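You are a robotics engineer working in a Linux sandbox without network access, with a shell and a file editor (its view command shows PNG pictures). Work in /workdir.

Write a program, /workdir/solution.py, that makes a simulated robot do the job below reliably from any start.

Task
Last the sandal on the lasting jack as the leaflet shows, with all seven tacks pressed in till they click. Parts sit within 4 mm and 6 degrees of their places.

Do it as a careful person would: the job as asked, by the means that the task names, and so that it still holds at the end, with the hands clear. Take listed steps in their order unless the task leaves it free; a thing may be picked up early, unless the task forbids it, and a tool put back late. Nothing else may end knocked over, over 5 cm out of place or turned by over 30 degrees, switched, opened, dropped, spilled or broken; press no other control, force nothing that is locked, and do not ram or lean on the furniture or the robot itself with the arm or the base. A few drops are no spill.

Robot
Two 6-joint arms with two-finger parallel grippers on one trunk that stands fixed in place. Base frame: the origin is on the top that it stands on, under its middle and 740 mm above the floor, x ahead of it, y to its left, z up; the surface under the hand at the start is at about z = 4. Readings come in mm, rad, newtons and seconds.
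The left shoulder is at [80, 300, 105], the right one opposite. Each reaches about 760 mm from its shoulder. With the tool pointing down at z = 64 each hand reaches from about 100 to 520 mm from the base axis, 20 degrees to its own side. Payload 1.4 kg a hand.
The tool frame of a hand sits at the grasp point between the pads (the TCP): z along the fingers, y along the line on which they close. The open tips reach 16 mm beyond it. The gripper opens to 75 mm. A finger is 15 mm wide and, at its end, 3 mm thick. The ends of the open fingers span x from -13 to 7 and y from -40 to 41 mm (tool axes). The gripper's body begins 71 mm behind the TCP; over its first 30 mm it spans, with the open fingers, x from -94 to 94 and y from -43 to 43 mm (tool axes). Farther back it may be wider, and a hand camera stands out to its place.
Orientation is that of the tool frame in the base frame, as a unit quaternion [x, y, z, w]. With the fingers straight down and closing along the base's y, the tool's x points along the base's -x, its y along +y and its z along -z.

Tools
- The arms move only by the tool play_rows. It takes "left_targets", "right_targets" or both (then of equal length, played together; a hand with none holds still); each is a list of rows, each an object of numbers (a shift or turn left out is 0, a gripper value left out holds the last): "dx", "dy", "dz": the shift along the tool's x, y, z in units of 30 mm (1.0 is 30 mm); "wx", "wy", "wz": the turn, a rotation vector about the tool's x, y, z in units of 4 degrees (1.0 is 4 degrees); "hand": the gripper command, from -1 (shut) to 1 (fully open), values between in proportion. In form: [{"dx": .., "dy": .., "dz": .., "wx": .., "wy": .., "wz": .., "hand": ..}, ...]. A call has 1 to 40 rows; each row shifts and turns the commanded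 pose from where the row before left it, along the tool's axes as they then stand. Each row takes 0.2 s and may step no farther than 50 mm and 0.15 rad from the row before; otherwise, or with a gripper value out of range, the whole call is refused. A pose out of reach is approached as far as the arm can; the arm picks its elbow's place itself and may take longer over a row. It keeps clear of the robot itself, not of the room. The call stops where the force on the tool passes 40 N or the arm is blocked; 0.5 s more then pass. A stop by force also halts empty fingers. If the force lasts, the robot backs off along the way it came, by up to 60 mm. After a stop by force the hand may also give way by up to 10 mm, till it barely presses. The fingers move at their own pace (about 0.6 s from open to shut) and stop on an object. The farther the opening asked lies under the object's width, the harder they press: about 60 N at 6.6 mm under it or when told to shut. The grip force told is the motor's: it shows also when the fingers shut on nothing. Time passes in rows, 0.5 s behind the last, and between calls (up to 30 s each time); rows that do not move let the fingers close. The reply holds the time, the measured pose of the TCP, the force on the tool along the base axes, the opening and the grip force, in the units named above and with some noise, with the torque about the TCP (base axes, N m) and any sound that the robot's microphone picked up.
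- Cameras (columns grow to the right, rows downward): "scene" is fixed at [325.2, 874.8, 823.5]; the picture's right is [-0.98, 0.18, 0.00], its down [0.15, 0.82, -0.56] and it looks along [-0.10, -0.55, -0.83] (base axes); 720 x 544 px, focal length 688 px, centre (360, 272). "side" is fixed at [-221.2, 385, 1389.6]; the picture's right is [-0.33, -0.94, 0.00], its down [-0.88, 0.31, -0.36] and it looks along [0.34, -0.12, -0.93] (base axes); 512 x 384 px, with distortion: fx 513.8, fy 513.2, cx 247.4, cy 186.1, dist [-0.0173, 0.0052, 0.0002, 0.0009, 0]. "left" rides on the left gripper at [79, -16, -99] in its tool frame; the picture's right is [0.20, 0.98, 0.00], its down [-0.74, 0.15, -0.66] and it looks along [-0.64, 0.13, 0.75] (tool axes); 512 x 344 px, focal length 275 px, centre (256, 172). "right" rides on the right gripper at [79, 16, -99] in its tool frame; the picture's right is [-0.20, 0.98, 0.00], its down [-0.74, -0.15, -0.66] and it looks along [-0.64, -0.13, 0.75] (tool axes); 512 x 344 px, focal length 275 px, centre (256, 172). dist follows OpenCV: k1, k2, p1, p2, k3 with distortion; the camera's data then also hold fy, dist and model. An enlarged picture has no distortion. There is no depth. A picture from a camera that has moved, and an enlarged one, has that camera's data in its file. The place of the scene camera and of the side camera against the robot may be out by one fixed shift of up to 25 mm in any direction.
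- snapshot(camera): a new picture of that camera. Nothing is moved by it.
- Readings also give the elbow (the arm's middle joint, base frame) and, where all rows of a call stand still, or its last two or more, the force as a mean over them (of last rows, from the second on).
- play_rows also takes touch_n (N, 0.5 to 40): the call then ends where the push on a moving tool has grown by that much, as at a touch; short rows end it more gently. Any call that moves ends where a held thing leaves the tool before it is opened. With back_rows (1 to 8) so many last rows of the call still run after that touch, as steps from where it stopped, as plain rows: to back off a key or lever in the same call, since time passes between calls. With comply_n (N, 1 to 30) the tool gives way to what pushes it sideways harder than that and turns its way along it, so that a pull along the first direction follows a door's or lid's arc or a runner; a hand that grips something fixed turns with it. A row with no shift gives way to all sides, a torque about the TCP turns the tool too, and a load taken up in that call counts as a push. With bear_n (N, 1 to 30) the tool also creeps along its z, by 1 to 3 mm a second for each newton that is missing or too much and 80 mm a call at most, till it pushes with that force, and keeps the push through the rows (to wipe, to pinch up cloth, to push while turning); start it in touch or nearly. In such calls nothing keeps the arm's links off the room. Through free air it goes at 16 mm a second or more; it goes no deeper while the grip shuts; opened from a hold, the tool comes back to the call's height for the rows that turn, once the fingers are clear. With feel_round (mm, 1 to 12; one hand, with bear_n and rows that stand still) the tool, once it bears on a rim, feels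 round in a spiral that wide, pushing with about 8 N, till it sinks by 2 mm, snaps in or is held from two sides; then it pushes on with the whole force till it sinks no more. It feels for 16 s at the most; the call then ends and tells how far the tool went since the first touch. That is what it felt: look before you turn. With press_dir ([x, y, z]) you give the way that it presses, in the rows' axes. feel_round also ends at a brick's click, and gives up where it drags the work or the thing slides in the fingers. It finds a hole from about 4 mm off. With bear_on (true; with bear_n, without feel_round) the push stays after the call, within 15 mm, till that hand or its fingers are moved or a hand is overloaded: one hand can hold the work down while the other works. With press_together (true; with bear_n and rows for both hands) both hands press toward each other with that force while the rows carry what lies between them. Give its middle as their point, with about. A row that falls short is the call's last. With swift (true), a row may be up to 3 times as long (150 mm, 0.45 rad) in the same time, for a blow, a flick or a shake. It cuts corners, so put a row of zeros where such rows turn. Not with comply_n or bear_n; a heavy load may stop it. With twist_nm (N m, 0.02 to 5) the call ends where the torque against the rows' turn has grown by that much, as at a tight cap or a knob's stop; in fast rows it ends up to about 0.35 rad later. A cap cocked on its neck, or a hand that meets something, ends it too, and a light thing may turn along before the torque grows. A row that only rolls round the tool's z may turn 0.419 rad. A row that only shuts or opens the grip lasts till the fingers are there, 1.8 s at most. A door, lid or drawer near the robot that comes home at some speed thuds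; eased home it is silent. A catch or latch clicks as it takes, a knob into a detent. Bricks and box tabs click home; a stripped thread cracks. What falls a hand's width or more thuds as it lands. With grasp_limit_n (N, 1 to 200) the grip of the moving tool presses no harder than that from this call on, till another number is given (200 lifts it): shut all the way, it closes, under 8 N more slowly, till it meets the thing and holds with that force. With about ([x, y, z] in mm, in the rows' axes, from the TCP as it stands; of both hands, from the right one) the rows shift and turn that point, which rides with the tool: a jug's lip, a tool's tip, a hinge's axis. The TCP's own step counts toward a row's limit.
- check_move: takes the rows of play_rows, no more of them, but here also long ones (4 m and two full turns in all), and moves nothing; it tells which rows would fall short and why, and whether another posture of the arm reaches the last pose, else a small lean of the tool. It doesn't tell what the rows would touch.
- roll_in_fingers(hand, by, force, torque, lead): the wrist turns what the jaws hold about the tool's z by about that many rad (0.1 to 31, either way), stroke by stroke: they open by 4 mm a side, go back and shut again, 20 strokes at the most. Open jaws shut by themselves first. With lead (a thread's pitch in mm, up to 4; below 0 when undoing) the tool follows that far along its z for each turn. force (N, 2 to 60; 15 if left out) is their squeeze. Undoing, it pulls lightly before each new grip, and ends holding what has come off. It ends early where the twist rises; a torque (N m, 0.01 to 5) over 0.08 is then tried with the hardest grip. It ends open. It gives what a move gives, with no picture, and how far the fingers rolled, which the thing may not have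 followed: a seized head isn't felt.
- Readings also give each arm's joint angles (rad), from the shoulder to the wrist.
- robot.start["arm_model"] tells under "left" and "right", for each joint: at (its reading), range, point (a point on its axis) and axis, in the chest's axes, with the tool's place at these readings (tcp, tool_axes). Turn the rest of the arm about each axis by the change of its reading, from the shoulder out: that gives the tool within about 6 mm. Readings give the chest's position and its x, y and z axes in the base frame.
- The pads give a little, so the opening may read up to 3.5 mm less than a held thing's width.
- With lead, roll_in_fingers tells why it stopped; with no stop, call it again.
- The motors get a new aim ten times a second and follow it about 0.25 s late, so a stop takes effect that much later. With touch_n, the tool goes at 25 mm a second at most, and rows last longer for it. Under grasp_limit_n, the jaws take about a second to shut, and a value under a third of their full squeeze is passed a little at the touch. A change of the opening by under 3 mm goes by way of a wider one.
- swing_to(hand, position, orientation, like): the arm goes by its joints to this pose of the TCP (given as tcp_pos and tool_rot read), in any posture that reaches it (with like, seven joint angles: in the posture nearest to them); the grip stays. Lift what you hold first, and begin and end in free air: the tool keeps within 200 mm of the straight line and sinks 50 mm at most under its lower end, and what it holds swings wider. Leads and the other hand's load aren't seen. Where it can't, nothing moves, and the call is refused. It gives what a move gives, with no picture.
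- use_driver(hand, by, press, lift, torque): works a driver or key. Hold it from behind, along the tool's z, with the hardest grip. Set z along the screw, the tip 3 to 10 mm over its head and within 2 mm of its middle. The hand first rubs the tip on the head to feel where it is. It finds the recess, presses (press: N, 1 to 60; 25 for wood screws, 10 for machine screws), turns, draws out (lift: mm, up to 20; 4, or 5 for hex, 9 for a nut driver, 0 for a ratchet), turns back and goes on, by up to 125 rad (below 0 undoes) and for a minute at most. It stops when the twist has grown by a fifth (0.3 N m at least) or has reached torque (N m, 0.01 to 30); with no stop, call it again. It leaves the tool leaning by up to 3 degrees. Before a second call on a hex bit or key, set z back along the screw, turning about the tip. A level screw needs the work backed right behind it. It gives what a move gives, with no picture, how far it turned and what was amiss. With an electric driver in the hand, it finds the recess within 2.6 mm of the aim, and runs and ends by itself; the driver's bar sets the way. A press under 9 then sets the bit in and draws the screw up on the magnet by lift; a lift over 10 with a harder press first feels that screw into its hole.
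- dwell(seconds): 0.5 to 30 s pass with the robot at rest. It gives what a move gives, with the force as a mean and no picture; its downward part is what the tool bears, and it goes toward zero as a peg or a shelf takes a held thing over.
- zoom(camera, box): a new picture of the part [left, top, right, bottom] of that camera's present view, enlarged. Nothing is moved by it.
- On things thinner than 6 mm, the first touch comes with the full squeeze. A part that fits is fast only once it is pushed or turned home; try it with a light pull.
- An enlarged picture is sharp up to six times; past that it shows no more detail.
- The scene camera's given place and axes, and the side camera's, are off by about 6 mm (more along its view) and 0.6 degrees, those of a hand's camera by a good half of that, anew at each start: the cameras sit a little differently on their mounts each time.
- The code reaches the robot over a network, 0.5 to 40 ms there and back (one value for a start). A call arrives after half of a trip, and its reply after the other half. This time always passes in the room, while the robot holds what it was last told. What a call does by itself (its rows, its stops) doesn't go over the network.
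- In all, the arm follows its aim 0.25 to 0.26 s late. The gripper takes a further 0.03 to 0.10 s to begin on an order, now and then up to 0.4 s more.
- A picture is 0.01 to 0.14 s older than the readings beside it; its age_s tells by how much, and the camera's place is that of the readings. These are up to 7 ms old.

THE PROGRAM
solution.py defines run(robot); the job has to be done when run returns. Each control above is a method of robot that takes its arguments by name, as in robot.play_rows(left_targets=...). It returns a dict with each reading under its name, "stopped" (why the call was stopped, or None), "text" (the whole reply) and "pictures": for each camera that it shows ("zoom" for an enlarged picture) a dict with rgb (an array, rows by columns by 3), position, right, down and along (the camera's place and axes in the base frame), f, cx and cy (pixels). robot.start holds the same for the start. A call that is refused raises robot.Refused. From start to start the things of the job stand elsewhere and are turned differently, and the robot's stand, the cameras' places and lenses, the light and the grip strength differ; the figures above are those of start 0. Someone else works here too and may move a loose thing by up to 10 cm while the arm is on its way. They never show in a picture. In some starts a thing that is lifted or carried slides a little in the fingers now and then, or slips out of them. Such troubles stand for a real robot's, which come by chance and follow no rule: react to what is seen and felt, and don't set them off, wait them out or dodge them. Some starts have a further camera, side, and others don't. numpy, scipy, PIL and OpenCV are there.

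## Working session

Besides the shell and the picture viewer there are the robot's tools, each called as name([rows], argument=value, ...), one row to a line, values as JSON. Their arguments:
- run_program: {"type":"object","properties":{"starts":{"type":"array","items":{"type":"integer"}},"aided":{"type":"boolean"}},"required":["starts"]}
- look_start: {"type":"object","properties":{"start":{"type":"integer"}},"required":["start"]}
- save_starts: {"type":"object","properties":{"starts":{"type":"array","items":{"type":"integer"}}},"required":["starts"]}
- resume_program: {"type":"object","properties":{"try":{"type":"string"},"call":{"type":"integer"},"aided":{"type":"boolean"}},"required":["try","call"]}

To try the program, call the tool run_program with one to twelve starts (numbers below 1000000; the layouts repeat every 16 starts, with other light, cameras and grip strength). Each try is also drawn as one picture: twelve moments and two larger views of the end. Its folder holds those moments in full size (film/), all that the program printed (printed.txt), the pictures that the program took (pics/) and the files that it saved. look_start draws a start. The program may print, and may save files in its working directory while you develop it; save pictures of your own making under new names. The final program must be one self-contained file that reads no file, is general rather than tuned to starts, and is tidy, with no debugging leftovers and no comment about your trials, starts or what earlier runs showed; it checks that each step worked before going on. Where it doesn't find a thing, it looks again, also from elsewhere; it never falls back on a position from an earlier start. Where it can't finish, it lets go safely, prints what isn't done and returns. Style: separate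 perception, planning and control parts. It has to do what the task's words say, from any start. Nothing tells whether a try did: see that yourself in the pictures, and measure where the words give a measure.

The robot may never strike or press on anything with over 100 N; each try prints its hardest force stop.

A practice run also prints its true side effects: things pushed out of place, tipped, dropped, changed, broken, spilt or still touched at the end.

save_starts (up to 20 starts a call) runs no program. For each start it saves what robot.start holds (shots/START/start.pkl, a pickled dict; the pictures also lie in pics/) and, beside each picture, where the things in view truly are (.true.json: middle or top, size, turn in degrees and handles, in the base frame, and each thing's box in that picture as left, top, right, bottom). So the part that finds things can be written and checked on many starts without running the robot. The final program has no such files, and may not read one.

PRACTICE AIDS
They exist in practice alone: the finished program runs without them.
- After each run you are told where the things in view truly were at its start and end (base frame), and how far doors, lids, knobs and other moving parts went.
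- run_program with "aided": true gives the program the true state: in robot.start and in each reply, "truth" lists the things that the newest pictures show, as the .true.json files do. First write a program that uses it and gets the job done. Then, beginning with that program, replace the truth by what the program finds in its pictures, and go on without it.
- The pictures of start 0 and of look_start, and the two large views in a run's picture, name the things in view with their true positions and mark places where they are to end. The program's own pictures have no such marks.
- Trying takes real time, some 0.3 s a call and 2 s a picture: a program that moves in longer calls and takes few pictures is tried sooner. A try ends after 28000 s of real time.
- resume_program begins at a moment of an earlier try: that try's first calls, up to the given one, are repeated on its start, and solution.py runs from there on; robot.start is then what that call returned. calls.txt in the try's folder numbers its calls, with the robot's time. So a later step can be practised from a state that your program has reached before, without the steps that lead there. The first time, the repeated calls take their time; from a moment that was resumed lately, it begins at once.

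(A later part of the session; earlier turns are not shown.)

```bash
cd /workdir && cat src/h_job.py
```

```text
# ======================================================================
# Control: bringing a held thing to its place, by sight
# ======================================================================

class Mounting:
    """A held thing on its way onto the jack or the last (the base). The other arm watches from the side.

    Poses of the thing, and the focus (the points that matter most once it is in place), are in the base's frame.
    """

    def __init__(self, job, work, place, focus, border):
        self.job, self.scene, self.work, self.thing, self.arm = job, job.scene, work, work.arm.held, work.arm
        self.shape, self.base = self.scene.base_for(self.thing)
        self.way = inv(self.base) @ work.way
        self.focus, self.border = np.array(focus, float), border
        self.views, self.offsets, self.touched = [], {}, False
        self.own = apply(inv(self.way[-1] if place is None else place), focus)
        self.along = X if self.thing.part in SLIDING else Z

    def tool(self, T):
        """The tool pose that gives the thing this pose on the base."""
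        return self.base @ T @ inv(self.arm.in_hand)

    def miss(self, T):
        """How far the thing's points of the focus are from where the pose T puts them."""
        return apply(inv(self.base) @ self.thing.pose, self.own) - apply(T, self.own)

    def look(self, arm):
        return arm.look(np.r_[apply(self.base, self.focus), apply(self.thing.pose, self.own)], self.border)

    def look_from_both(self):
        return [self.look(arm) for arm in (self.arm.partner, self.arm) if not arm.parked]

    def measure_afresh(self, reach, goal):
        """Measures from the sides that tell most, for a thing that is next lined up at the goal.

        These pictures are kept, since one side alone tells little of depth. After a touch they count for the base only.
        """
        watcher, self.views, self.touched = self.arm.partner, [], False
        tools = np.array([self.arm.pose, self.tool(goal), self.tool(self.way[-1])])
        focus = apply(self.base @ goal, self.own)
        for q in plan_watch(self.scene, watcher, (self.shape, self.base), focus, tools, self.base[:3, :3] @ self.along):
            if joint_span(q, watcher.q) > 1:
                offset = self.offsets.get(watcher.hand.stand, np.eye(4))
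                self.job.go(watcher, q, OPEN)
                self.offsets[watcher.hand.stand] = offset
            self.views.append(self.look(watcher))
        self.views.append(self.look(self.arm))
        self.fit([], reach)

    def measure(self):
        self.fit(self.look_from_both(), 3)

    def fit(self, fresh, reach):
        """Updates the poses of the base and of the thing in the fingers; they may be off by about reach (mm)."""
        arm, part, views, found = self.arm, self.thing.part, self.views + fresh, []
        for reach, slipped in zip(reach * np.array([1, 1.6, 0.6, 2.8]), [self.touched] * 3 + [True]):
            slipped = slipped and bool(fresh)
            offsets, sigma = dict(self.offsets), (reach / 9 if slipped else 1) * np.array([4, 1.5, 4, 0.05, 0.15, 0.05])
            bodies = [Body(self.shape, self.base, (4, 4, 3, 0.012, 0.012, 0.03)),
                      Body(part.mesh, arm.in_hand, sigma, arm.name, self.views if slipped else ())]
            base, held = fit_shapes(bodies, views, reach, samples=450, offsets=offsets)
            say("  measured %d %.2f %.2f | %.2f %.2f w%.2f" % (len(views), base.support, base.seen, held.support, held.seen, held.weakest), "base", (apply(inv(self.base) @ base.pose, self.focus) - self.focus).mean(0).round(1), (rotvec(inv(self.base) @ base.pose) / DEG).round(1), "held", (apply(held.pose, self.own) - apply(arm.in_hand, self.own)).mean(0).round(1), (rotvec(held.pose @ inv(arm.in_hand)) / DEG).round(1), base.slips.get(arm.partner.hand.stand))  #D
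            base.support *= self.scene.may_bear(part, base.pose)
            found.append((base.support + held.support + held.weakest / 2 - 0.03 * len(found) - 0.1 * slipped, base, held, offsets))
            if base.support > 0.55 and held.weakest > (0.58 if fresh else 0.7):
                break
        _, base, held, self.offsets = max(found, key=lambda fit: fit[0])
        for view in fresh or views:  #D
            draw("m", view, [(self.shape, base.drawn[view]), (part.mesh, held.drawn[view])])  #D
        if base.support < 0.45:
            raise Trouble(f"the place for the {part.name} is not where it was")
        if held.support < 0.45:
            raise Trouble(f"the {part.name} is not held as it should be")
        self.base = base.pose
        arm.hold(self.thing, held.pose)
        if part is not LAST:
            self.scene.move_assembly(base.pose)

    def come_near(self):
        self.job.reach(self.arm, self.tool(self.way[0]))
        self.measure_afresh(5, self.way[1])

    def line_up(self, T, within=0.5):
        """Moves the thing freely to a pose, and corrects it by sight."""
        self.arm.move([self.tool(T)], 8)
        for _ in range(3):
            self.settle(T, within)
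            if self.touched:
                self.measure_afresh(4, T)
            else:
                self.measure()
            miss = self.miss(T)
            say("  lined up", miss.round(1).tolist())  #D
            if np.linalg.norm(miss - 0.7 * np.outer(miss @ self.along, self.along), axis=1).max() < 1.6 * within:
                return
        self.settle(T, within)

    def settle(self, T, within, **options):
        point = apply(self.arm.in_hand, self.own.mean(0))
        self.arm.settle(self.tool(T), point, within, self.base[:3, :3] @ self.along, **options)

    def go_on(self, poses, step=4):
        """Moves the thing on through poses, where it may touch. Returns how far it stays from the last one."""
        self.touched = True
        self.arm.move([self.tool(T) for T in poses], step, free=False)
        say("  short", self.miss(poses[-1]).round(1).tolist(), (rotvec(inv(self.base @ poses[-1]) @ self.thing.pose) / DEG).round(1), self.arm.force)  #D
        return self.miss(poses[-1]).mean(0)

    def thread(self, above, depth, circles=(0.8, 1.4, 2.0)):
        """Lowers the thing from a pose by a depth at which holes and pins have met.

        Where it is held up, it feels round in circles; if that fails, it is lifted and tried again a little aside.
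        """
        inside = shifted(above, -depth * Z)
        for aside in np.r_[[0 * Z, 0 * Z], 1.2 * compass(4)]:
            self.line_up(shifted(above, aside))
            short = self.go_on([shifted(inside, aside)])
            for radius in circles:
                if short[2] > 1.7:
                    short = self.go_on(shifted(inside, aside + radius * compass(8)[np.r_[0:8, 0]]), 1.0)
            self.measure()
            miss = self.miss(inside)
            say("  threaded", miss.round(1).tolist())  #D
            if miss[:, 2].max() < 2.2 and np.linalg.norm(miss[:, :2], axis=1).max() < 3:
                return
        raise Trouble(f"the {self.thing.part.name} does not go on")

    def slide(self, place):
        """Slides the thing along the sole to its place. Where it catches, it goes back and on again at another height."""
        for lift in (1.5, 0.5, 2.6, 1.5):
            along = self.miss(place).mean(0)[0]
            for share in (1, 0.5, 0) if abs(along) > 20 else (1, 0):
                short, sideways, _ = self.go_on([shifted(place, [share * along, 0, lift])], 6)
                if abs(sideways) > 5:
                    raise Trouble(f"the {self.thing.part.name} is pushed aside")
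            if short * np.sign(along) < 3:
                return
            self.go_on([shifted(place, [short + 6 * np.sign(along), 0, lift])])
        raise Trouble(f"the {self.thing.part.name} does not slide home")

    def press_in(self, entry):
        """Presses the held tack in. Its tip enters the tab's hole, which lies aside by the entry, and draws that along.

        Where the tip is held up, the tack is lifted, measured and tried again a little aside.
        """
        arm, seat = self.arm, shifted(self.way[-1], -2 * Z)
        for aside in np.r_[[0 * Z, 0 * Z], 1.8 * compass(4)]:
            self.line_up(shifted(self.way[1], entry + aside), 0.4)
            height = 12.2 + self.go_on([shifted(seat, entry + aside + 12.2 * Z)])[2]
            self.settle(shifted(seat, aside + height * Z), 0.6, tries=3, free=False)
            arm.snapped, aim = False, aside + 9 * Z
            for force, highest in ((4, np.inf), (6.5, 9.3), (9.5, 6.8)):
                bend = arm.press([self.tool(shifted(seat, aim))], arm.in_hand[:3, 3], -force * Z)
                miss = self.miss(seat)[0]
                say("  pressed", force, miss.round(1), round(bend, 1), arm.force, arm.snapped)  #D
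                if arm.snapped:
                    return
                if miss[2] + bend > highest:
                    break
                aim = miss - 3 * Z
            else:
                return
            arm.relax()
        raise Trouble("the tack does not go in")

    def release(self, rest, within=np.inf):
        """Lets go of the thing, which is to settle in the pose rest. Returns the pose in which it is then seen.

        If it does not seem to be there, within so many mm, it is looked at again from other sides.
        """
        thing, guesses = self.thing, [rest, inv(self.base) @ self.thing.pose]
        self.job.let_go(self.arm, self.work)
        thing.pose, self.border = self.base @ rest, self.border + 10
        seen = self.scene.inspect(thing, guesses, self.views + self.look_from_both(), self.views, self.offsets)
        if seen is None or max(misfit(seen, rest, apply(rest, self.own))) > within:
            seen = self.scene.inspect(thing, guesses, self.job.view_closely(thing.middle, max(thing.part.radius, 20)))
        if seen is None:
            self.job.seek_again(thing)
            raise Trouble(f"the {thing.part.name} has not stayed where it was put")
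        return seen


# ======================================================================
# The job
# ======================================================================

def laid_flat(T, z):
    return pose([T[0, 3], T[1, 3], z], rot(Z * math.atan2(T[1, 0], T[0, 0])))


def misfit(T, place, points):
    """By how much the pose T has these points off their places, at the most: sideways and in height.

    Nothing can lie lower than its place, so half of that is put down to the measurement.
    """
    off = apply(T @ inv(place), points) - points
    return np.linalg.norm(off[:, :2], axis=1).max(), np.maximum(off[:, 2], -off[:, 2] / 2).max()


def tab_holes(part):
    return np.array([(x, y, TAB_TOP) for x, y in HOLES[part.name] if y])


class Job(Handling):
    MOST_TRIES = 12

    def __init__(self, robot):
        super().__init__(robot)
        self.tries, self.pushes, self.cleared = collections.Counter(), collections.Counter(), False
        self.heard, self.clicked = set(), set()     # the holes at which a tack has been heard to click, and is known to be home

    def mount_last(self, last):
        work = self.fetch(last, goal_site(self.scene, last, pose()))
        checkpoint(self, "last held")  #D
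        mounting = Mounting(self, work, None, [(-19.5, 0, 61), (19.5, 0, 61)], 75)
        mounting.come_near()
        mounting.thread(mounting.way[1], 10, ())
        for T in (mounting.way[2], shifted(LAST_ON_JACK, 6 * Z), LAST_ON_JACK):
            mounting.go_on([T])
        seen = mounting.release(LAST_ON_JACK, 3.5)
        sideways, height = misfit(seen, LAST_ON_JACK, apply(LAST_ON_JACK, [(30, 0, -40), (110, 20, 0), (110, -20, 0)]))
        say("  verdict", sideways, height)  #D
        last.placed = bool(sideways < 4.5 and height < 3.5)

    def mount_sheet(self, thing):
        place = PLACES[thing.part]
        work = self.fetch(thing, goal_site(self.scene, thing, place))
        checkpoint(self, thing.part.name + " held")  #D
        mounting = Mounting(self, work, None, PIN_TIPS, 60 if thing.part is INSOLE_PART else 35)
        mounting.come_near()
        mounting.thread(mounting.way[1], 8)
        rest = laid_flat(mounting.way[-1], place[2, 3])
        seen = mounting.release(rest, 2.5)
        say("  verdict", misfit(seen, rest, PIN_TIPS), misfit(seen, rest, apply(rest, thing.part.corners)))  #D
        if max(misfit(seen, rest, PIN_TIPS)) < 2.5 and max(misfit(seen, rest, apply(rest, thing.part.corners))) < 6:
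            thing.pose, thing.placed = self.scene.thing(LAST).pose @ place, True

    def hang(self, thing):
        """Slides a strap or the heel piece onto the last, as far as the hold allows."""
        place = PLACES[thing.part]
        work = self.fetch(thing, goal_site(self.scene, thing, place))
        checkpoint(self, thing.part.name + " held")  #D
        mounting = Mounting(self, work, place, tab_holes(thing.part), 45)
        say("  way", mounting.way[:, :3, 3].round(1).tolist())  #D
        mounting.come_near()
        mounting.line_up(mounting.way[1], 0.7)
        mounting.go_on(mounting.way[2:], 6)
        mounting.measure()
        if abs(mounting.miss(mounting.way[-1]).mean(0)[1]) > 6:
            raise Trouble(f"the {thing.part.name} is pushed aside")
        if gap(mounting.way[-1], place)[0] < 1:
            mounting.along = Z
            mounting.line_up(shifted(place, 1.0 * Z))
        mounting.release(laid_flat(inv(mounting.base) @ thing.pose, TAB_TOP))

    def slide_home(self, thing):
        """Takes a strap or the heel piece where it hangs on the last, and slides it to its place."""
        place = PLACES[thing.part]
        plan = plan_direct(self.arms, *slide_sites(self.scene, thing, place))
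        if plan is None:
            raise Trouble(f"no hand can slide the {thing.part.name} home")
        _, take, work = plan
        try:
            if not self.close_on(thing, take):
                raise Trouble(f"the {thing.part.name} is not held as it should be")
            mounting = Mounting(self, work, place, tab_holes(thing.part), 45)
            mounting.measure_afresh(5, place)
            mounting.slide(place)
            mounting.along = Z
            mounting.line_up(shifted(place, 1.0 * Z))
        except Trouble:
            if take.arm.held:
                self.let_go(take.arm, take)
            raise
        mounting.release(laid_flat(inv(mounting.base) @ thing.pose, TAB_TOP))

    def mount_piece(self, thing):
        """One stage in bringing a strap or the heel piece to its place. The more tries it has had, the less it must be true."""
        last, place = self.scene.thing(LAST), PLACES[thing.part]

        def within(sideways, height):
            off = misfit(inv(last.pose) @ thing.pose, place, tab_holes(thing.part))
            say("  verdict", np.round(off, 1))  #D
            return thing in self.scene.lying() and off[0] < sideways and off[1] < height

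        tolerance = min(1.0 + 0.3 * self.tries[thing.part, None], 3.0)
        if not within(90, 9):
            self.hang(thing)
        elif not within(tolerance - 0.5, 2.5):
            self.slide_home(thing)
        if within(tolerance, 2.5):
            thing.pose, thing.placed = last.pose @ laid_flat(inv(last.pose) @ thing.pose, TAB_TOP), True

    def choose_tack(self, goal):
        """The tack in a hand, or else the one that is best got to the goal."""
        tacks = self.scene.loose(TACK)
        held = [arm.held for arm in self.arms if arm.held in tacks]
        plans = [] if held else [plan_direct(self.arms, pick_site(self.scene, tack), goal) for tack in tacks]
        say("  tack costs", [plan and round(plan[0], 1) for plan in plans])  #D
        return held[0] if held else tacks[np.argmin([(plan[0] if plan else 20) + 2 * (len(t.missed) + t.fetches) for plan, t in zip(plans, tacks)])]

    def tab_offset(self, piece, hole, mounting):
        """By how much a hole of a strap or the heel piece lies aside of its place."""
        last = self.scene.thing(LAST)
        seen = self.scene.inspect(piece, [inv(last.pose) @ piece.pose], mounting.views, (), mounting.offsets)
        flat = laid_flat(inv(last.pose) @ piece.pose, TAB_TOP)
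        off = (apply(flat @ inv(PLACES[piece.part]), [*hole, 0]) - [*hole, 0]) * [1, 1, 0]
        say("  tab offset", off.round(1))  #D
        piece.pose, mounting.shape = last.pose @ flat, self.scene.assembly()
        if (seen is None or np.linalg.norm(off) > 3.5) and not self.tacked(piece):
            piece.placed = False
            raise Trouble(f"the {piece.part.name} has shifted")
        return off

    def tacked(self, thing):
        """Whether a thing is held by a tack that is home, or is one."""
        if thing.part is TACK:
            return any(self.scene.tack_at(hole) is thing for hole in self.clicked)
        return any(thing.part is INSOLE_PART or hole[1] and hole in HOLES.get(thing.part.name, []) for hole in self.clicked)

    def judge_tack(self, tack, hole, seen):
        """Notes whether a tack that is seen in this pose on the last stands in its hole, and whether it is home."""
        off = seen[:3, 3] - tack_place(hole)[:3, 3]
        say("  verdict", off.round(1), hole in self.heard)  #D
        tack.placed = bool(np.linalg.norm(off[:2]) < 3.5 and seen[2, 2] > 0.97)
        if tack.placed and off[2] < 1.3 + 0.5 * self.pushes[hole] and (hole in self.heard or self.pushes[hole] > 1):
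            self.clicked.add(hole)
            tack.pose = self.scene.thing(LAST).pose @ tack_place(hole)

    def set_tack(self, part, hole):
        """Presses a tack into one of the holes that go with a part. A tack that is stuck there is drawn out first."""
        place = tack_place(hole)
        tack = self.scene.tack_at(hole)
        if tack:
            tack.placed, self.pushes[hole] = False, 0
        goal = goal_site(self.scene, tack or self.scene.loose(TACK)[0], place)
        tack = tack or self.choose_tack(goal)
        work = self.fetch(tack, goal)
        checkpoint(self, "tack held")  #D
        mounting = Mounting(self, work, None, [apply(place, -TACK_PIN * Z)], 34)
        mounting.come_near()
        mounting.press_in(0.6 * self.tab_offset(self.scene.thing(part), hole, mounting) if hole[1] else 0 * Z)
        try:
            seen = mounting.release(shifted(mounting.way[-1], -0.5 * Z), 4)
        finally:
            self.heard |= {hole} if work.arm.snapped else set()
        self.judge_tack(tack, hole, seen)

    def push_home(self, tack, hole):
        """Presses on a tack that stands in its hole with the shut fingertips."""
        tack.placed, last = True, self.scene.thing(LAST)
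        work = next(iter(push_site(self.scene, tack).all(self.arms)), None)
        if work is None:
            raise Trouble("no hand can press on the tack")
        arm, on_last = work.arm, inv(last.pose) @ work.way[-1] @ work.grasp.pose
        self.reach(arm, shifted(last.pose @ on_last, -30 * work.direction), 0)
        fit = fit_shape(self.scene.assembly(), last.pose, [arm.look(tack.middle[None], 45)], 6, (4, 4, 2, 0.01, 0.01, 0.02))
        if fit.support < 0.45:
            raise Trouble("the last is not where it was")
        self.scene.move_assembly(fit.pose)
        tool, point = last.pose @ on_last, apply(inv(work.grasp.pose), (TACK_HEAD + 3) * Z)
        arm.move([tool], 8)
        arm.settle(tool, point, 0.8)
        arm.snapped = False
        for force in (4, 9, 15, 22):
            arm.press([shifted(arm.pose, -5 * Z)], point, -force * Z)
            say("  pushed", force, (arm.pose[:3, 3] - tool[:3, 3]).round(1), arm.force, arm.snapped)  #D
            if arm.snapped:
                break
        arm.back_out()
        self.pushes[hole] += 1
        seen = tack_place(hole)
        if arm.snapped:
            self.heard.add(hole)
        else:
            seen = self.scene.inspect(tack, [inv(last.pose) @ tack.pose, seen], self.view_closely(tack.middle, 20))
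        if seen is None:
            tack.placed = False
            self.seek_again(tack)
        else:
            self.judge_tack(tack, hole, seen)

    def clear_the_way(self):
        """Sets aside what lies where the mounted last would keep the hands from it."""
        for thing in self.scene.lying():
            if thing.part is not LAST and thing in self.scene.things and under_the_work(self.scene, thing):
                self.set_aside(thing)
        self.cleared = True

    def seems_in_place(self, thing, views):
        part, last = thing.part, self.scene.thing(LAST)
        place = inv(last.pose) @ thing.pose
        seen = self.scene.inspect(thing, [place], views)
        colour = np.mean([shade(part, thing.pose, view, LAST) for view in views])
        points = tab_holes(part) if part in SLIDING else place[None, :3, 3] if part is TACK else PIN_TIPS
        say("  audit", part.name, round(colour, 2), seen is not None and misfit(seen, place, points))  #D
        thing.pose = last.pose @ place
        return seen is not None and colour > -0.1 and max(misfit(seen, place, points)) < 3.5

    def audit(self):
        """Looks whether all that was put in place is still there; what is not counts as loose or as lost."""
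        last, views = self.scene.thing(LAST), self.view_sandal()
        seat = self.scene.jack @ LAST_ON_JACK
        fits = [fit_shape(self.scene.assembly(), T, views, reach, (5, 5, 3, 0.02, 0.02, 0.04), [(JACK, self.scene.jack)])
                for T, reach in ((last.pose, 4), (seat, 5), (seat, 10))]
        whole = max(fits, key=lambda fit: fit.support + self.scene.may_bear(INSOLE_PART, fit.pose))
        say("  audit", round(whole.support, 2), dpose(last.pose, whole.pose), dpose(seat, whole.pose))  #D
        self.scene.move_assembly(whole.pose if self.scene.may_bear(INSOLE_PART, whole.pose) else seat)
        if max(whole.support, fit_shape(LAST.mesh, last.pose, views, 3, (3, 3, 1.5, 0.02, 0.02, 0.05), self.scene.blockers(last)).support) < 0.3:
            raise Trouble("the last is not where it was")
        for thing in [t for t in self.scene.things if t.placed and t is not last and not self.tacked(t)]:
            if not (self.seems_in_place(thing, views) or self.seems_in_place(thing, self.view_closely(thing.middle, thing.part.radius))):
                thing.placed = False
                self.seek_again(thing)

    def steps_left(self):
        """The leaflet's steps that are not done: a part, and the hole if a tack is to go through it."""
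        placed = [thing.part for thing in self.scene.things if thing.placed]
        return [(part, hole) for part in PLACES for hole in [None] * (part not in placed) + HOLES.get(part.name, [])
                if hole not in self.clicked]

    def do_step(self, part, hole):
        say("STEP", part.name, hole, self.tries[part, hole])  #D
        needed = TACK if hole else part
        for arm in self.arms:
            if arm.held and arm.held.part is not needed:
                self.set_aside(arm.held)
        standing = hole and self.scene.tack_at(hole)
        if standing and self.pushes[hole] < 3:
            self.push_home(standing, hole)
        elif not (standing or self.scene.loose(needed)) or not self.scene.complete and self.scene.upheavals > self.sought:
            self.find_missing(needed)
            report(self)  #D
        elif not self.cleared:
            self.clear_the_way()
        elif hole:
            self.tries[part, hole] += 1
            self.set_tack(part, hole)
        else:
            self.tries[part, hole] += 1
            mount = self.mount_last if part is LAST else self.mount_piece if part in SLIDING else self.mount_sheet
            mount(self.scene.thing(part))

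    def take_bearings(self, setbacks):
        """After a setback, or if something was heard to fall, puts the hands in order and checks the sandal."""
        if setbacks or any(arm.thudded for arm in self.arms):
            self.recover(afresh=setbacks > 1)
            for arm in self.arms:
                arm.thudded = False
            if any(thing.placed for thing in self.scene.things):
                self.audit()

    def do(self):
        """Works through the steps. After a setback a step is tried again."""
        setbacks = []
        while self.steps_left() and max(len(setbacks), self.tries[self.steps_left()[0]]) < self.MOST_TRIES:
            try:
                self.take_bearings(len(setbacks))
                self.do_step(*self.steps_left()[0])
                if not self.steps_left():
                    self.audit()
                setbacks = []
            except Exception as trouble:
                say("TROUBLE", trouble if isinstance(trouble, Trouble) else "BUG " + __import__("traceback").format_exc())  #D
                setbacks.append(trouble)
            checkpoint(self, "after step")  #D
        if self.steps_left():
            raise setbacks[-1] if setbacks else Trouble("a part does not come to its place")

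    def withdraw(self):
        """Lays down what the hands still hold, and takes them clear."""
            self.recover(afresh=True)
        for arm in self.arms + self.arms:
            if not arm.parked:
                    self.park(arm)


def run(robot):
    job = Job(robot)
    try:
        job.survey()
        job.do()
    except Exception as trouble:
        left = [f"the tack at {hole} mm" if hole else f"the {part.name}" for part, hole in job.steps_left()]
        print(f"Stopped, as {trouble}. Not in place: {', '.join(left)}.")
    job.withdraw()
```

```bash
cd /workdir && cat src/d1_room.py && grep -h "STEP\|TROUBLE\|watch" runs/054_start86/log.txt | head -80
```

```text
# ======================================================================
# Planning: the room around the arms, and routes through it
# ======================================================================

AMPLE = 20.0        # more room than this is not told apart
LEAST_MARGIN = 0.04
PARK = np.array([-0.5, 0.1, 1.4, 1.0, 1.57, 0])
CHANCE = np.random.default_rng(0)


def hand_balls(side):
    """Balls (x, y, z, radius) that fill the hand behind its fingers; the camera is on this side of the tool's y."""
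    slab = [(x, y, -80, 21) for x in (-76, -44, -12) for y in (-28, 0, 28)]
    camera = [(85, 16 * side, -105, 20), (58, 12 * side, -114, 10), (36, 8 * side, -121, 10), (12, 4 * side, -128, 10)]
    motor = [(-76, 0, -104, 22), (-44, 0, -122, 38), (-44, 0, -160, 40)]
    return np.array(slab + camera + motor, float)


FINGER_BALLS = np.array([(-5, 0, -4, 24), (-14, 0, -45, 40), (-64, 0, -56, 42)], float)
LINK_SHARES = np.array([        # of the shoulder, the elbow, the forearm's end, the wrist's motor and the wrist
    [0.85, 0.15, 0, 0, 0], [0.7, 0.3, 0, 0, 0], [0.55, 0.45, 0, 0, 0], [0.4, 0.6, 0, 0, 0], [0.2, 0.8, 0, 0, 0],
    [0, 1, 0, 0, 0], [0, 0.8, 0.2, 0, 0], [0, 0.6, 0.4, 0, 0], [0, 0.4, 0.6, 0, 0], [0, 0.2, 0.8, 0, 0],
    [0, 0, 1, 0, 0], [0, 0, 0, 1.25, -0.25]])
LINK_RADII = np.array([42, 42, 42, 44, 50, 56, 60, 54, 46, 42, 44, 42], float)


class Obstacles:
    """Points on the surfaces that a hand must keep clear of, each with the room to leave around it."""

    def __init__(self, clouds, floor=0.0):
        clouds = list(clouds) + [(np.full((1, 3), 1e4), 0)]
        self.points = np.concatenate([points for points, _ in clouds]).astype(np.float32)
        self.slack = np.concatenate([np.full(len(points), slack) for points, slack in clouds] + [[0.0]])
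        self.most_slack = max(slack for _, slack in clouds)
        self.tree, self.floor = cKDTree(self.points, balanced_tree=False, compact_nodes=False), floor

    def eased(self, by):
        """The same obstacles with less room to leave around them."""
        eased = copy.copy(self)
        eased.slack, eased.most_slack, eased.floor = self.slack - by, self.most_slack - by, self.floor - by
        return eased

    def ball_room(self, centres, radii):
        distance, index = self.tree.query(centres, distance_upper_bound=np.max(radii) + AMPLE + self.most_slack, eps=0.03)
        return np.minimum(np.minimum(distance - self.slack[index], centres[..., 2] - self.floor) - radii, AMPLE)

    def finger_room(self, tool, opening):
        points = (self.points - tool[:3, 3].astype(np.float32)) @ tool[:3, :3].astype(np.float32)
        x, off, z = points[:, 0], np.abs(points[:, 1]) - opening / 2, points[:, 2]
        near = np.flatnonzero((np.abs(z + 30) < 68) & (np.abs(off - 14) < 38) & (np.abs(x + 40) < 72))
        if not len(near):
            return AMPLE
        x, off, z = x[near], off[near], z[near]
        rear, front, inner, outer = (np.interp(-z, -FINGER_SECTIONS[:, 0], FINGER_SECTIONS[:, k]) for k in (1, 2, 3, 4))
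        beyond = np.maximum.reduce([z - FINGERTIP, -76 - z, 0.76 * (rear - x), x - front, inner - off, off - outer])
        return min((beyond - self.slack[near] - 0.015 * np.maximum(FINGERTIP - z, 0)).min(), AMPLE)

    def hand_room(self, tools, opening, balls):
        """The room (mm) around a hand at each of these tool poses."""
        room = np.minimum(self.ball_room(carried(tools, balls[:, :3]), balls[:, 3] + 3).min(1),
                          tip_height(tools, opening) - self.floor)
        near = self.ball_room(carried(tools, FINGER_BALLS[:, :3]), FINGER_BALLS[:, 3] + opening / 2).min(1) < 14
        for n in np.flatnonzero(near):
            room[n] = min(room[n], self.finger_room(tools[n], opening))
        return room


def tip_height(tools, opening):
    """How high the fingers' lowest point is; what lies far behind the tips counts as a little lower."""
    up = tools[..., 2, :]
    heights = up[..., [0, 2]] @ FINGER_CORNERS[:, [0, 2]].T - 0.015 * (FINGERTIP - FINGER_CORNERS[:, 2])
    return (heights - np.abs(up[..., 1:2]) * (FINGER_CORNERS[:, 1] + np.asarray(opening)[..., None] / 2)).min(-1) + up[..., 3]


GUARDED_BALLS = np.array([(0, -2, 10, 11), (0, 2, 10, 11), (-60, 0, -45, 35), (0, 0, -85, 47), (80, 0, -85, 16),
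                          (-80, -40, -80, 16), (-80, 40, -80, 16), (-44, 0, -130, 32)], float)


def guarded_room(kin, q, opening):
    """About how far (mm) a hand is from where the robot holds it off the arms' feet, the trunk and its own upper arm."""
    def off_rod(a, b):
        share = np.clip(((balls - a) * (b - a)).sum(-1) / ((b - a) ** 2).sum(-1), 0, 1)
        return np.linalg.norm(balls - a - share[..., None] * (b - a), axis=-1)

    joints, _, tools = kin.joint_lines(q)
    balls = GUARDED_BALLS[:, :3].copy()
    balls[:2, 1] += [-opening / 2, opening / 2]
    balls = carried(tools, balls)
    rooms = [off_rod(joints[..., 1:2, :], joints[..., 2:3, :]) - 27, off_rod(0 * Z, 40 * Z) - 45]
    for foot in (kin.base * [1, 1, 0], kin.base * [1, -1, 0]):
        rooms += [off_rod(foot, foot + 105 * Z) - 57, off_rod(foot - 68 * Y, foot + 68 * Y) - 59]
    return (np.min(rooms, 0) - GUARDED_BALLS[:, 3]).min(-1)


def link_balls(arm, q):
    joints, _, tools = arm.kin.joint_lines(q)
    wrist = carried(tools, arm.kin.wrist_in_tool[None])
    return LINK_SHARES @ np.concatenate([joints[..., 1:5, :], wrist], -2), tools, wrist[..., 0, :]


def posture_room(arm, q, opening, obstacles, load=None):
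    """The room (mm) around an arm, its hand and its load (points in the tool frame) in each posture."""
    links, tools, wrist = link_balls(arm, q)
    outer = np.r_[arm.balls[:13], FINGER_BALLS + [0, 0, 0, opening / 4]]
    rooms = [obstacles.hand_room(tools, opening, arm.balls),
             obstacles.ball_room(links[:, 3:], LINK_RADII[3:] + 6).min(1),
             np.linalg.norm((wrist - arm.kin.base)[:, :2], axis=1) - 60]
    if load is not None:
        rooms.append(obstacles.ball_room(carried(tools, load), 2.0).min(1))
        outer = np.r_[outer, np.c_[load[::6], np.full(len(load[::6]), 12)]]
    apart = np.linalg.norm(carried(tools, outer[:, :3])[:, :, None] - links[:, None, :11], axis=3)
    rooms.append((apart - outer[:, 3:] - LINK_RADII[:11]).min((1, 2)) + 6)
    return np.min(rooms, 0)


@functools.lru_cache(16)
def finger_cloud(opening):
    return fingers(opening).surface(4)


def ball_cloud(centres, radii):
    index = np.arange(70) + 0.5
    height, angle = 1 - index / 35, index * 2.39996
    sphere = np.c_[np.sqrt(1 - height ** 2)[:, None] * np.c_[np.cos(angle), np.sin(angle)], height]
    return (centres[:, None] + radii[:, None, None] * sphere).reshape(-1, 3)


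def hand_clouds(arm, tool, opening):
    return [(apply(tool, finger_cloud(2 * round(opening / 2))), 4.5),
            (ball_cloud(apply(tool, arm.balls[:, :3]), arm.balls[:, 3]), 7.0)]


def arm_clouds(arm, q, opening):
    links, tool, _ = link_balls(arm, q)
    return hand_clouds(arm, tool, opening) + [(ball_cloud(links, LINK_RADII), 12.0)]


@functools.lru_cache(1)
def furniture_clouds():
    return [(JACK.surface(3.5), 1.5), (STAND.surface(5), 2.5), (joined([box(*rack) for rack in RACKS]).surface(6), 3.5),
            (LEAFLET.surface(18), 9.0), (NEXT_KIT.surface(9), 5.0),
            (joined([box(*block) for block in NEIGHBOURS]).surface(28), 14.0)]


def robot_shape(arms):
    """The arms' feet and the trunk."""
    feet = [box([x - 38, x + 38], [y - 102, y + 102], [0, 4]) + turned(x, y, [(0, 42), (130, 42)])
            for x, y, _ in (arm.kin.base for arm in arms)]
    return joined(feet + [turned(0, 0, [(0, 54), (90, 54), (120, 26)] + [(z, 26) for z in range(200, 760, 110)])])


def joint_span(a, b):
    """About how far (mm) the hand travels between two postures."""
    return np.linalg.norm((a - b) * [450, 420, 380, 240, 220, 130], axis=-1)


def plan_route(arm, goal, opening, obstacles, load=None, tight=0):
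    """Postures that lead to the goal in straight joint moves, or None. The tighter (0 to 2), the less room it needs near its ends."""
    start = arm.q

    def room(q):
        return posture_room(arm, q, opening, obstacles, load)

    ends, gain = np.minimum(room(np.array([start, goal])), 3 if tight else AMPLE), (0.08, 0.03, 0.008)[tight]

    def clear(q):
        need = np.minimum(ends[0] + gain * joint_span(q, start), ends[1] + gain * joint_span(q, goal))
        return room(q) >= np.minimum(need, 13) - 1.5

    @functools.lru_cache(None)
    def passable(i, j):
        q = np.linspace(nodes[i], nodes[j], int(joint_span(nodes[i], nodes[j]) / 13) + 3)[1:-1]
        return all(clear(part).all() for part in (q[::4], np.delete(q, slice(None, None, 4), 0)) if len(part))

    nodes = np.array([start, goal])
    if passable(0, 1):
        return [goal]
    tools = arm.kin.forward(nodes)
    backed = [shifted(T, way * by) for T in tools for way in (Z, -T[:3, 2]) for by in (25, 60, 120, 200)]
    fresh = np.r_[arm.kin.inverse(np.array(backed)), [[q[0], -0.05, 1.3, 0.95, 1.57, q[5]] for q in nodes]]
    closed = []
    for count, spread in ((0, 0), (12, 0.25), (40, 0.4)) if tight else ((30, 0.25), (60, 0.5), (120, 0.8)):
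        between = start + CHANCE.uniform(0, 1, (count, 1)) * (goal - start) + CHANCE.normal(0, spread, (count, 6))
        near_ends = nodes[np.arange(count * tight) % 2] + CHANCE.normal(0, spread / 3, (count * tight, 6))
        fresh = np.r_[fresh, between + [0, -0.2, -0.1, 0, 0, 0], near_ends]
        fresh = fresh[arm.margin(fresh) > LEAST_MARGIN]
        nodes, fresh = np.r_[nodes, fresh[clear(fresh)] if len(fresh) else fresh], fresh[:0]
        costs = joint_span(nodes[:, None], nodes) + 80
        for _ in range(2 * count + 70 * tight):
            for i, j in closed:
                costs[i, j] = costs[j, i] = 0
            before = dijkstra(costs, indices=0, return_predecessors=True)[1]
            if before[1] < 0:
                break
            path = [1]
            while path[0] != 0:
                path.insert(0, before[path[0]])
            blocked = next((edge for edge in zip(path, path[1:]) if not passable(*sorted(edge))), None)
            if blocked is None:
                return list(nodes[path[1:]])
            closed.append(blocked)
    return None
  36   58s cpu 22| STEP last None 0
  46  135s cpu 54| STEP last None 0
  71  186s cpu 65| TROUBLE the vamp strap is not where it was
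  71  186s cpu 65| STEP last None 0
  99  242s cpu 78| STEP last None 0
 136  334s cpu109| STEP last None 0
 146  352s cpu111|   watch 10 0.89 [[0.8, 0.2, 0.6], [0.3, -0.7, 0.6]] own 1.5
 183  397s cpu114| STEP last None 1
 194  410s cpu116|   watch 15 0.74 [[-0.2, -0.9, 0.4], [-0.6, 0.3, 0.8]] own 1.5
 220  437s cpu118| STEP insole None 0
 233  462s cpu119|   watch 9 0.98 [[0.6, -0.3, 0.7], [0.4, -0.8, 0.3]] own 1.26
 251  481s cpu122| STEP shank None 0
 262  508s cpu123|   watch 13 0.51 [[0.6, -0.5, 0.6]] own 0.96
 278  521s cpu125| STEP vamp strap None 0
 307  580s cpu132| TROUBLE BUG Traceback (most recent call last):
    for q in plan_watch(self.scene, watcher, (self.shape, self.base), focus, tools, self.base[:3, :3] @ self.along):
  File "solution.py", line 2345, in plan_watch
    say("  watch", len(posts), round(cost(best), 2), [(base[1][:3, :3].T @ unit(arm.viewpoint(posts[k][0]).pose[:3, 3] - focus.mean(0))).round(1).tolist() for k in best], "own", round(error(own[1] + np.eye(3)), 2))  #D
 313  594s cpu132| STEP vamp strap None 1
 315  605s cpu133| TROUBLE BUG Traceback (most recent call last):
    for q in plan_watch(self.scene, watcher, (self.shape, self.base), focus, tools, self.base[:3, :3] @ self.along):
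  File "solution.py", line 2345, in plan_watch
    say("  watch", len(posts), round(cost(best), 2), [(base[1][:3, :3].T @ unit(arm.viewpoint(posts[k][0]).pose[:3, 3] - focus.mean(0))).round(1).tolist() for k in best], "own", round(error(own[1] + np.eye(3)), 2))  #D
 328  627s cpu133| STEP vamp strap None 2
 339  649s cpu134| TROUBLE BUG Traceback (most recent call last):
    for q in plan_watch(self.scene, watcher, (self.shape, self.base), focus, tools, self.base[:3, :3] @ self.along):
  File "solution.py", line 2345, in plan_watch
    say("  watch", len(posts), round(cost(best), 2), [(base[1][:3, :3].T @ unit(arm.viewpoint(posts[k][0]).pose[:3, 3] - focus.mean(0))).round(1).tolist() for k in best], "own", round(error(own[1] + np.eye(3)), 2))  #D
 352  672s cpu135| STEP vamp strap None 3
 362  692s cpu135| TROUBLE BUG Traceback (most recent call last):
    for q in plan_watch(self.scene, watcher, (self.shape, self.base), focus, tools, self.base[:3, :3] @ self.along):
  File "solution.py", line 2345, in plan_watch
    say("  watch", len(posts), round(cost(best), 2), [(base[1][:3, :3].T @ unit(arm.viewpoint(posts[k][0]).pose[:3, 3] - focus.mean(0))).round(1).tolist() for k in best], "own", round(error(own[1] + np.eye(3)), 2))  #D
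 375  715s cpu136| STEP vamp strap None 4
 386  737s cpu137| TROUBLE BUG Traceback (most recent call last):
    for q in plan_watch(self.scene, watcher, (self.shape, self.base), focus, tools, self.base[:3, :3] @ self.along):
  File "solution.py", line 2345, in plan_watch
    say("  watch", len(posts), round(cost(best), 2), [(base[1][:3, :3].T @ unit(arm.viewpoint(posts[k][0]).pose[:3, 3] - focus.mean(0))).round(1).tolist() for k in best], "own", round(error(own[1] + np.eye(3)), 2))  #D
 399  761s cpu138| STEP vamp strap None 5
 411  784s cpu139| TROUBLE BUG Traceback (most recent call last):
    for q in plan_watch(self.scene, watcher, (self.shape, self.base), focus, tools, self.base[:3, :3] @ self.along):
  File "solution.py", line 2345, in plan_watch
    say("  watch", len(posts), round(cost(best), 2), [(base[1][:3, :3].T @ unit(arm.viewpoint(posts[k][0]).pose[:3, 3] - focus.mean(0))).round(1).tolist() for k in best], "own", round(error(own[1] + np.eye(3)), 2))  #D
 424  808s cpu140| STEP vamp strap None 6
 434  828s cpu140| TROUBLE BUG Traceback (most recent call last):
    for q in plan_watch(self.scene, watcher, (self.shape, self.base), focus, tools, self.base[:3, :3] @ self.along):
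  File "solution.py", line 2345, in plan_watch
    say("  watch", len(posts), round(cost(best), 2), [(base[1][:3, :3].T @ unit(arm.viewpoint(posts[k][0]).pose[:3, 3] - focus.mean(0))).round(1).tolist() for k in best], "own", round(error(own[1] + np.eye(3)), 2))  #D
 447  852s cpu141| STEP vamp strap None 7
 457  873s cpu141| TROUBLE BUG Traceback (most recent call last):
    for q in plan_watch(self.scene, watcher, (self.shape, self.base), focus, tools, self.base[:3, :3] @ self.along):
  File "solution.py", line 2345, in plan_watch
    say("  watch", len(posts), round(cost(best), 2), [(base[1][:3, :3].T @ unit(arm.viewpoint(posts[k][0]).pose[:3, 3] - focus.mean(0))).round(1).tolist() for k in best], "own", round(error(own[1] + np.eye(3)), 2))  #D
 470  897s cpu142| STEP vamp strap None 8
 483  920s cpu143| TROUBLE BUG Traceback (most recent call last):
    for q in plan_watch(self.scene, watcher, (self.shape, self.base), focus, tools, self.base[:3, :3] @ self.along):
  File "solution.py", line 2345, in plan_watch
    say("  watch", len(posts), round(cost(best), 2), [(base[1][:3, :3].T @ unit(arm.viewpoint(posts[k][0]).pose[:3, 3] - focus.mean(0))).round(1).tolist() for k in best], "own", round(error(own[1] + np.eye(3)), 2))  #D
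 496  943s cpu144| STEP vamp strap None 9
 507  965s cpu145|   watch 1 1.4 [[0.2, -0.1, 1.0]] own 1.04
 531  984s cpu146| STEP vamp strap None 10
 539 1001s cpu147|   watch 12 0.44 [[-0.6, 0.2, 0.7]] own 1.03
 548 1013s cpu147|   watch 15 0.38 [[-0.6, 0.2, 0.7]] own 1.0
 563 1021s cpu148| STEP vamp strap (140, -27) 0
 574 1043s cpu151|   watch 13 0.67 [[0.3, -0.9, 0.4]] own 1.09
 621 1081s cpu154| STEP vamp strap (140, 27) 0
 633 1111s cpu159|   watch 17 1.02 [[-0.6, -0.8, 0.3], [-0.9, 0.5, 0.2]] own 1.5
 668 1144s cpu161| STEP vamp strap (140, 27) 1
 675 1163s cpu162| STEP toe band None 0
 702 1205s cpu165|   watch 11 0.45 [[-0.6, 0.4, 0.7]] own 1.03
 717 1219s cpu167| STEP toe band None 1
 727 1233s cpu168|   watch 13 0.42 [[-0.4, 0.5, 0.8]] own 1.03
 739 1247s cpu170|   watch 14 0.35 [[-0.4, 0.5, 0.8]] own 0.94
 771 1271s cpu174| STEP toe band (185, -24) 0
 779 1289s cpu177| TROUBLE the tack is not where it was
 783 1295s cpu178| STEP toe band (185, -24) 1
 800 1342s cpu180| STEP toe band (185, -24) 1
 811 1362s cpu182|   watch 7 0.72 [[0.9, -0.4, 0.3]] own 1.16
 835 1386s cpu183| STEP toe band (185, -24) 2
 843 1403s cpu184| STEP toe band (185, 24) 0
```

```bash
cd /workdir && ls runs/054_start86/ck | head -40 && ./seg 054_start86 278 312 | cut -c1-220 | head -60
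```

```text
0046.pkl
0071.pkl
0099.pkl
0136.pkl
0145.pkl
0183.pkl
0193.pkl
0220.pkl
0232.pkl
0251.pkl
0261.pkl
0278.pkl
0305.pkl
0307.pkl
0313.pkl
0315.pkl
0337.pkl
0339.pkl
0360.pkl
0362.pkl
0384.pkl
0386.pkl
0409.pkl
0411.pkl
0432.pkl
0434.pkl
0455.pkl
0457.pkl
0481.pkl
0483.pkl
0505.pkl
0531.pkl
0563.pkl
0573.pkl
0621.pkl
0631.pkl
0668.pkl
0675.pkl
0701.pkl
0717.pkl
 278| inspected 0.62 1.77 | 0.91 1.96 w0.85 [86.6 0.5 4.8] [-1 0.1 -0.1]
 278| verdict (0.87, 0.91) (0.83, 1.07)
 278| STEP vamp strap None 0
 278| verdict [123.3 47.3]
 279| PICK vamp strap left width 24 open 36 cost 0.50+0.00 [0.41 0.02 -0.91]
 281| refit vamp strap 0.91 0.99 [0 -1 0.1] [0.2 1 0.1] [0.1 0.3 0.1]
 283| refit vamp strap 0.91 1.98 [0.7 0.4 -0.2] [-0.6 -0.3 -0.5] [0.1 -0.1 -0.1]
 287| shut vamp strap 22.9 21.7 for 24 [-1.3 0.8 -0.7] [-0 -0.5 0]
 289| in hand vamp strap 0.83 0.73 [0.1 -0.6 0.9] [-0.1 0.2 1]
 289| LAY vamp strap [494.86 277.64 44]
 296| refit vamp strap 0.91 1 [0.3 -0.1 0.2] [-0.5 0.3 0.1] [-0.4 -0.2 -0.3]
 296| PICK vamp strap left width 24 open 48 cost 0.00+0.40 [0.29 -0.7 -0.65]
 298| refit vamp strap 0.92 0.93 [0 0.6 0.8] [-0.4 -0.8 0.7] [0.5 -0.2 0.1]
 300| refit vamp strap 0.9 1.82 [-0.2 -1.3 -0.5] [0.4 1.3 -0.4] [0 0 -0.2]
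 303| shut vamp strap 23.1 23.1 for 24 [-0 0.3 1.3] [-0 1 -0.7]
 305| in hand vamp strap 0.95 0.52 [0.8 0 -0.7] [-3 2.9 0.2]
 305| way [[250, 0, 14.7], [236, -0, 14.7], [222, 0, 13.4], [211, -0, 12.3], [204, -0, 12.2], [196, -0, 12.2]]
 307| TROUBLE BUG Traceback (most recent call last):
 308| in hand vamp strap 0.91 0.52 [-0.2 -0.3 0.9] [-0.2 -0 0]
```

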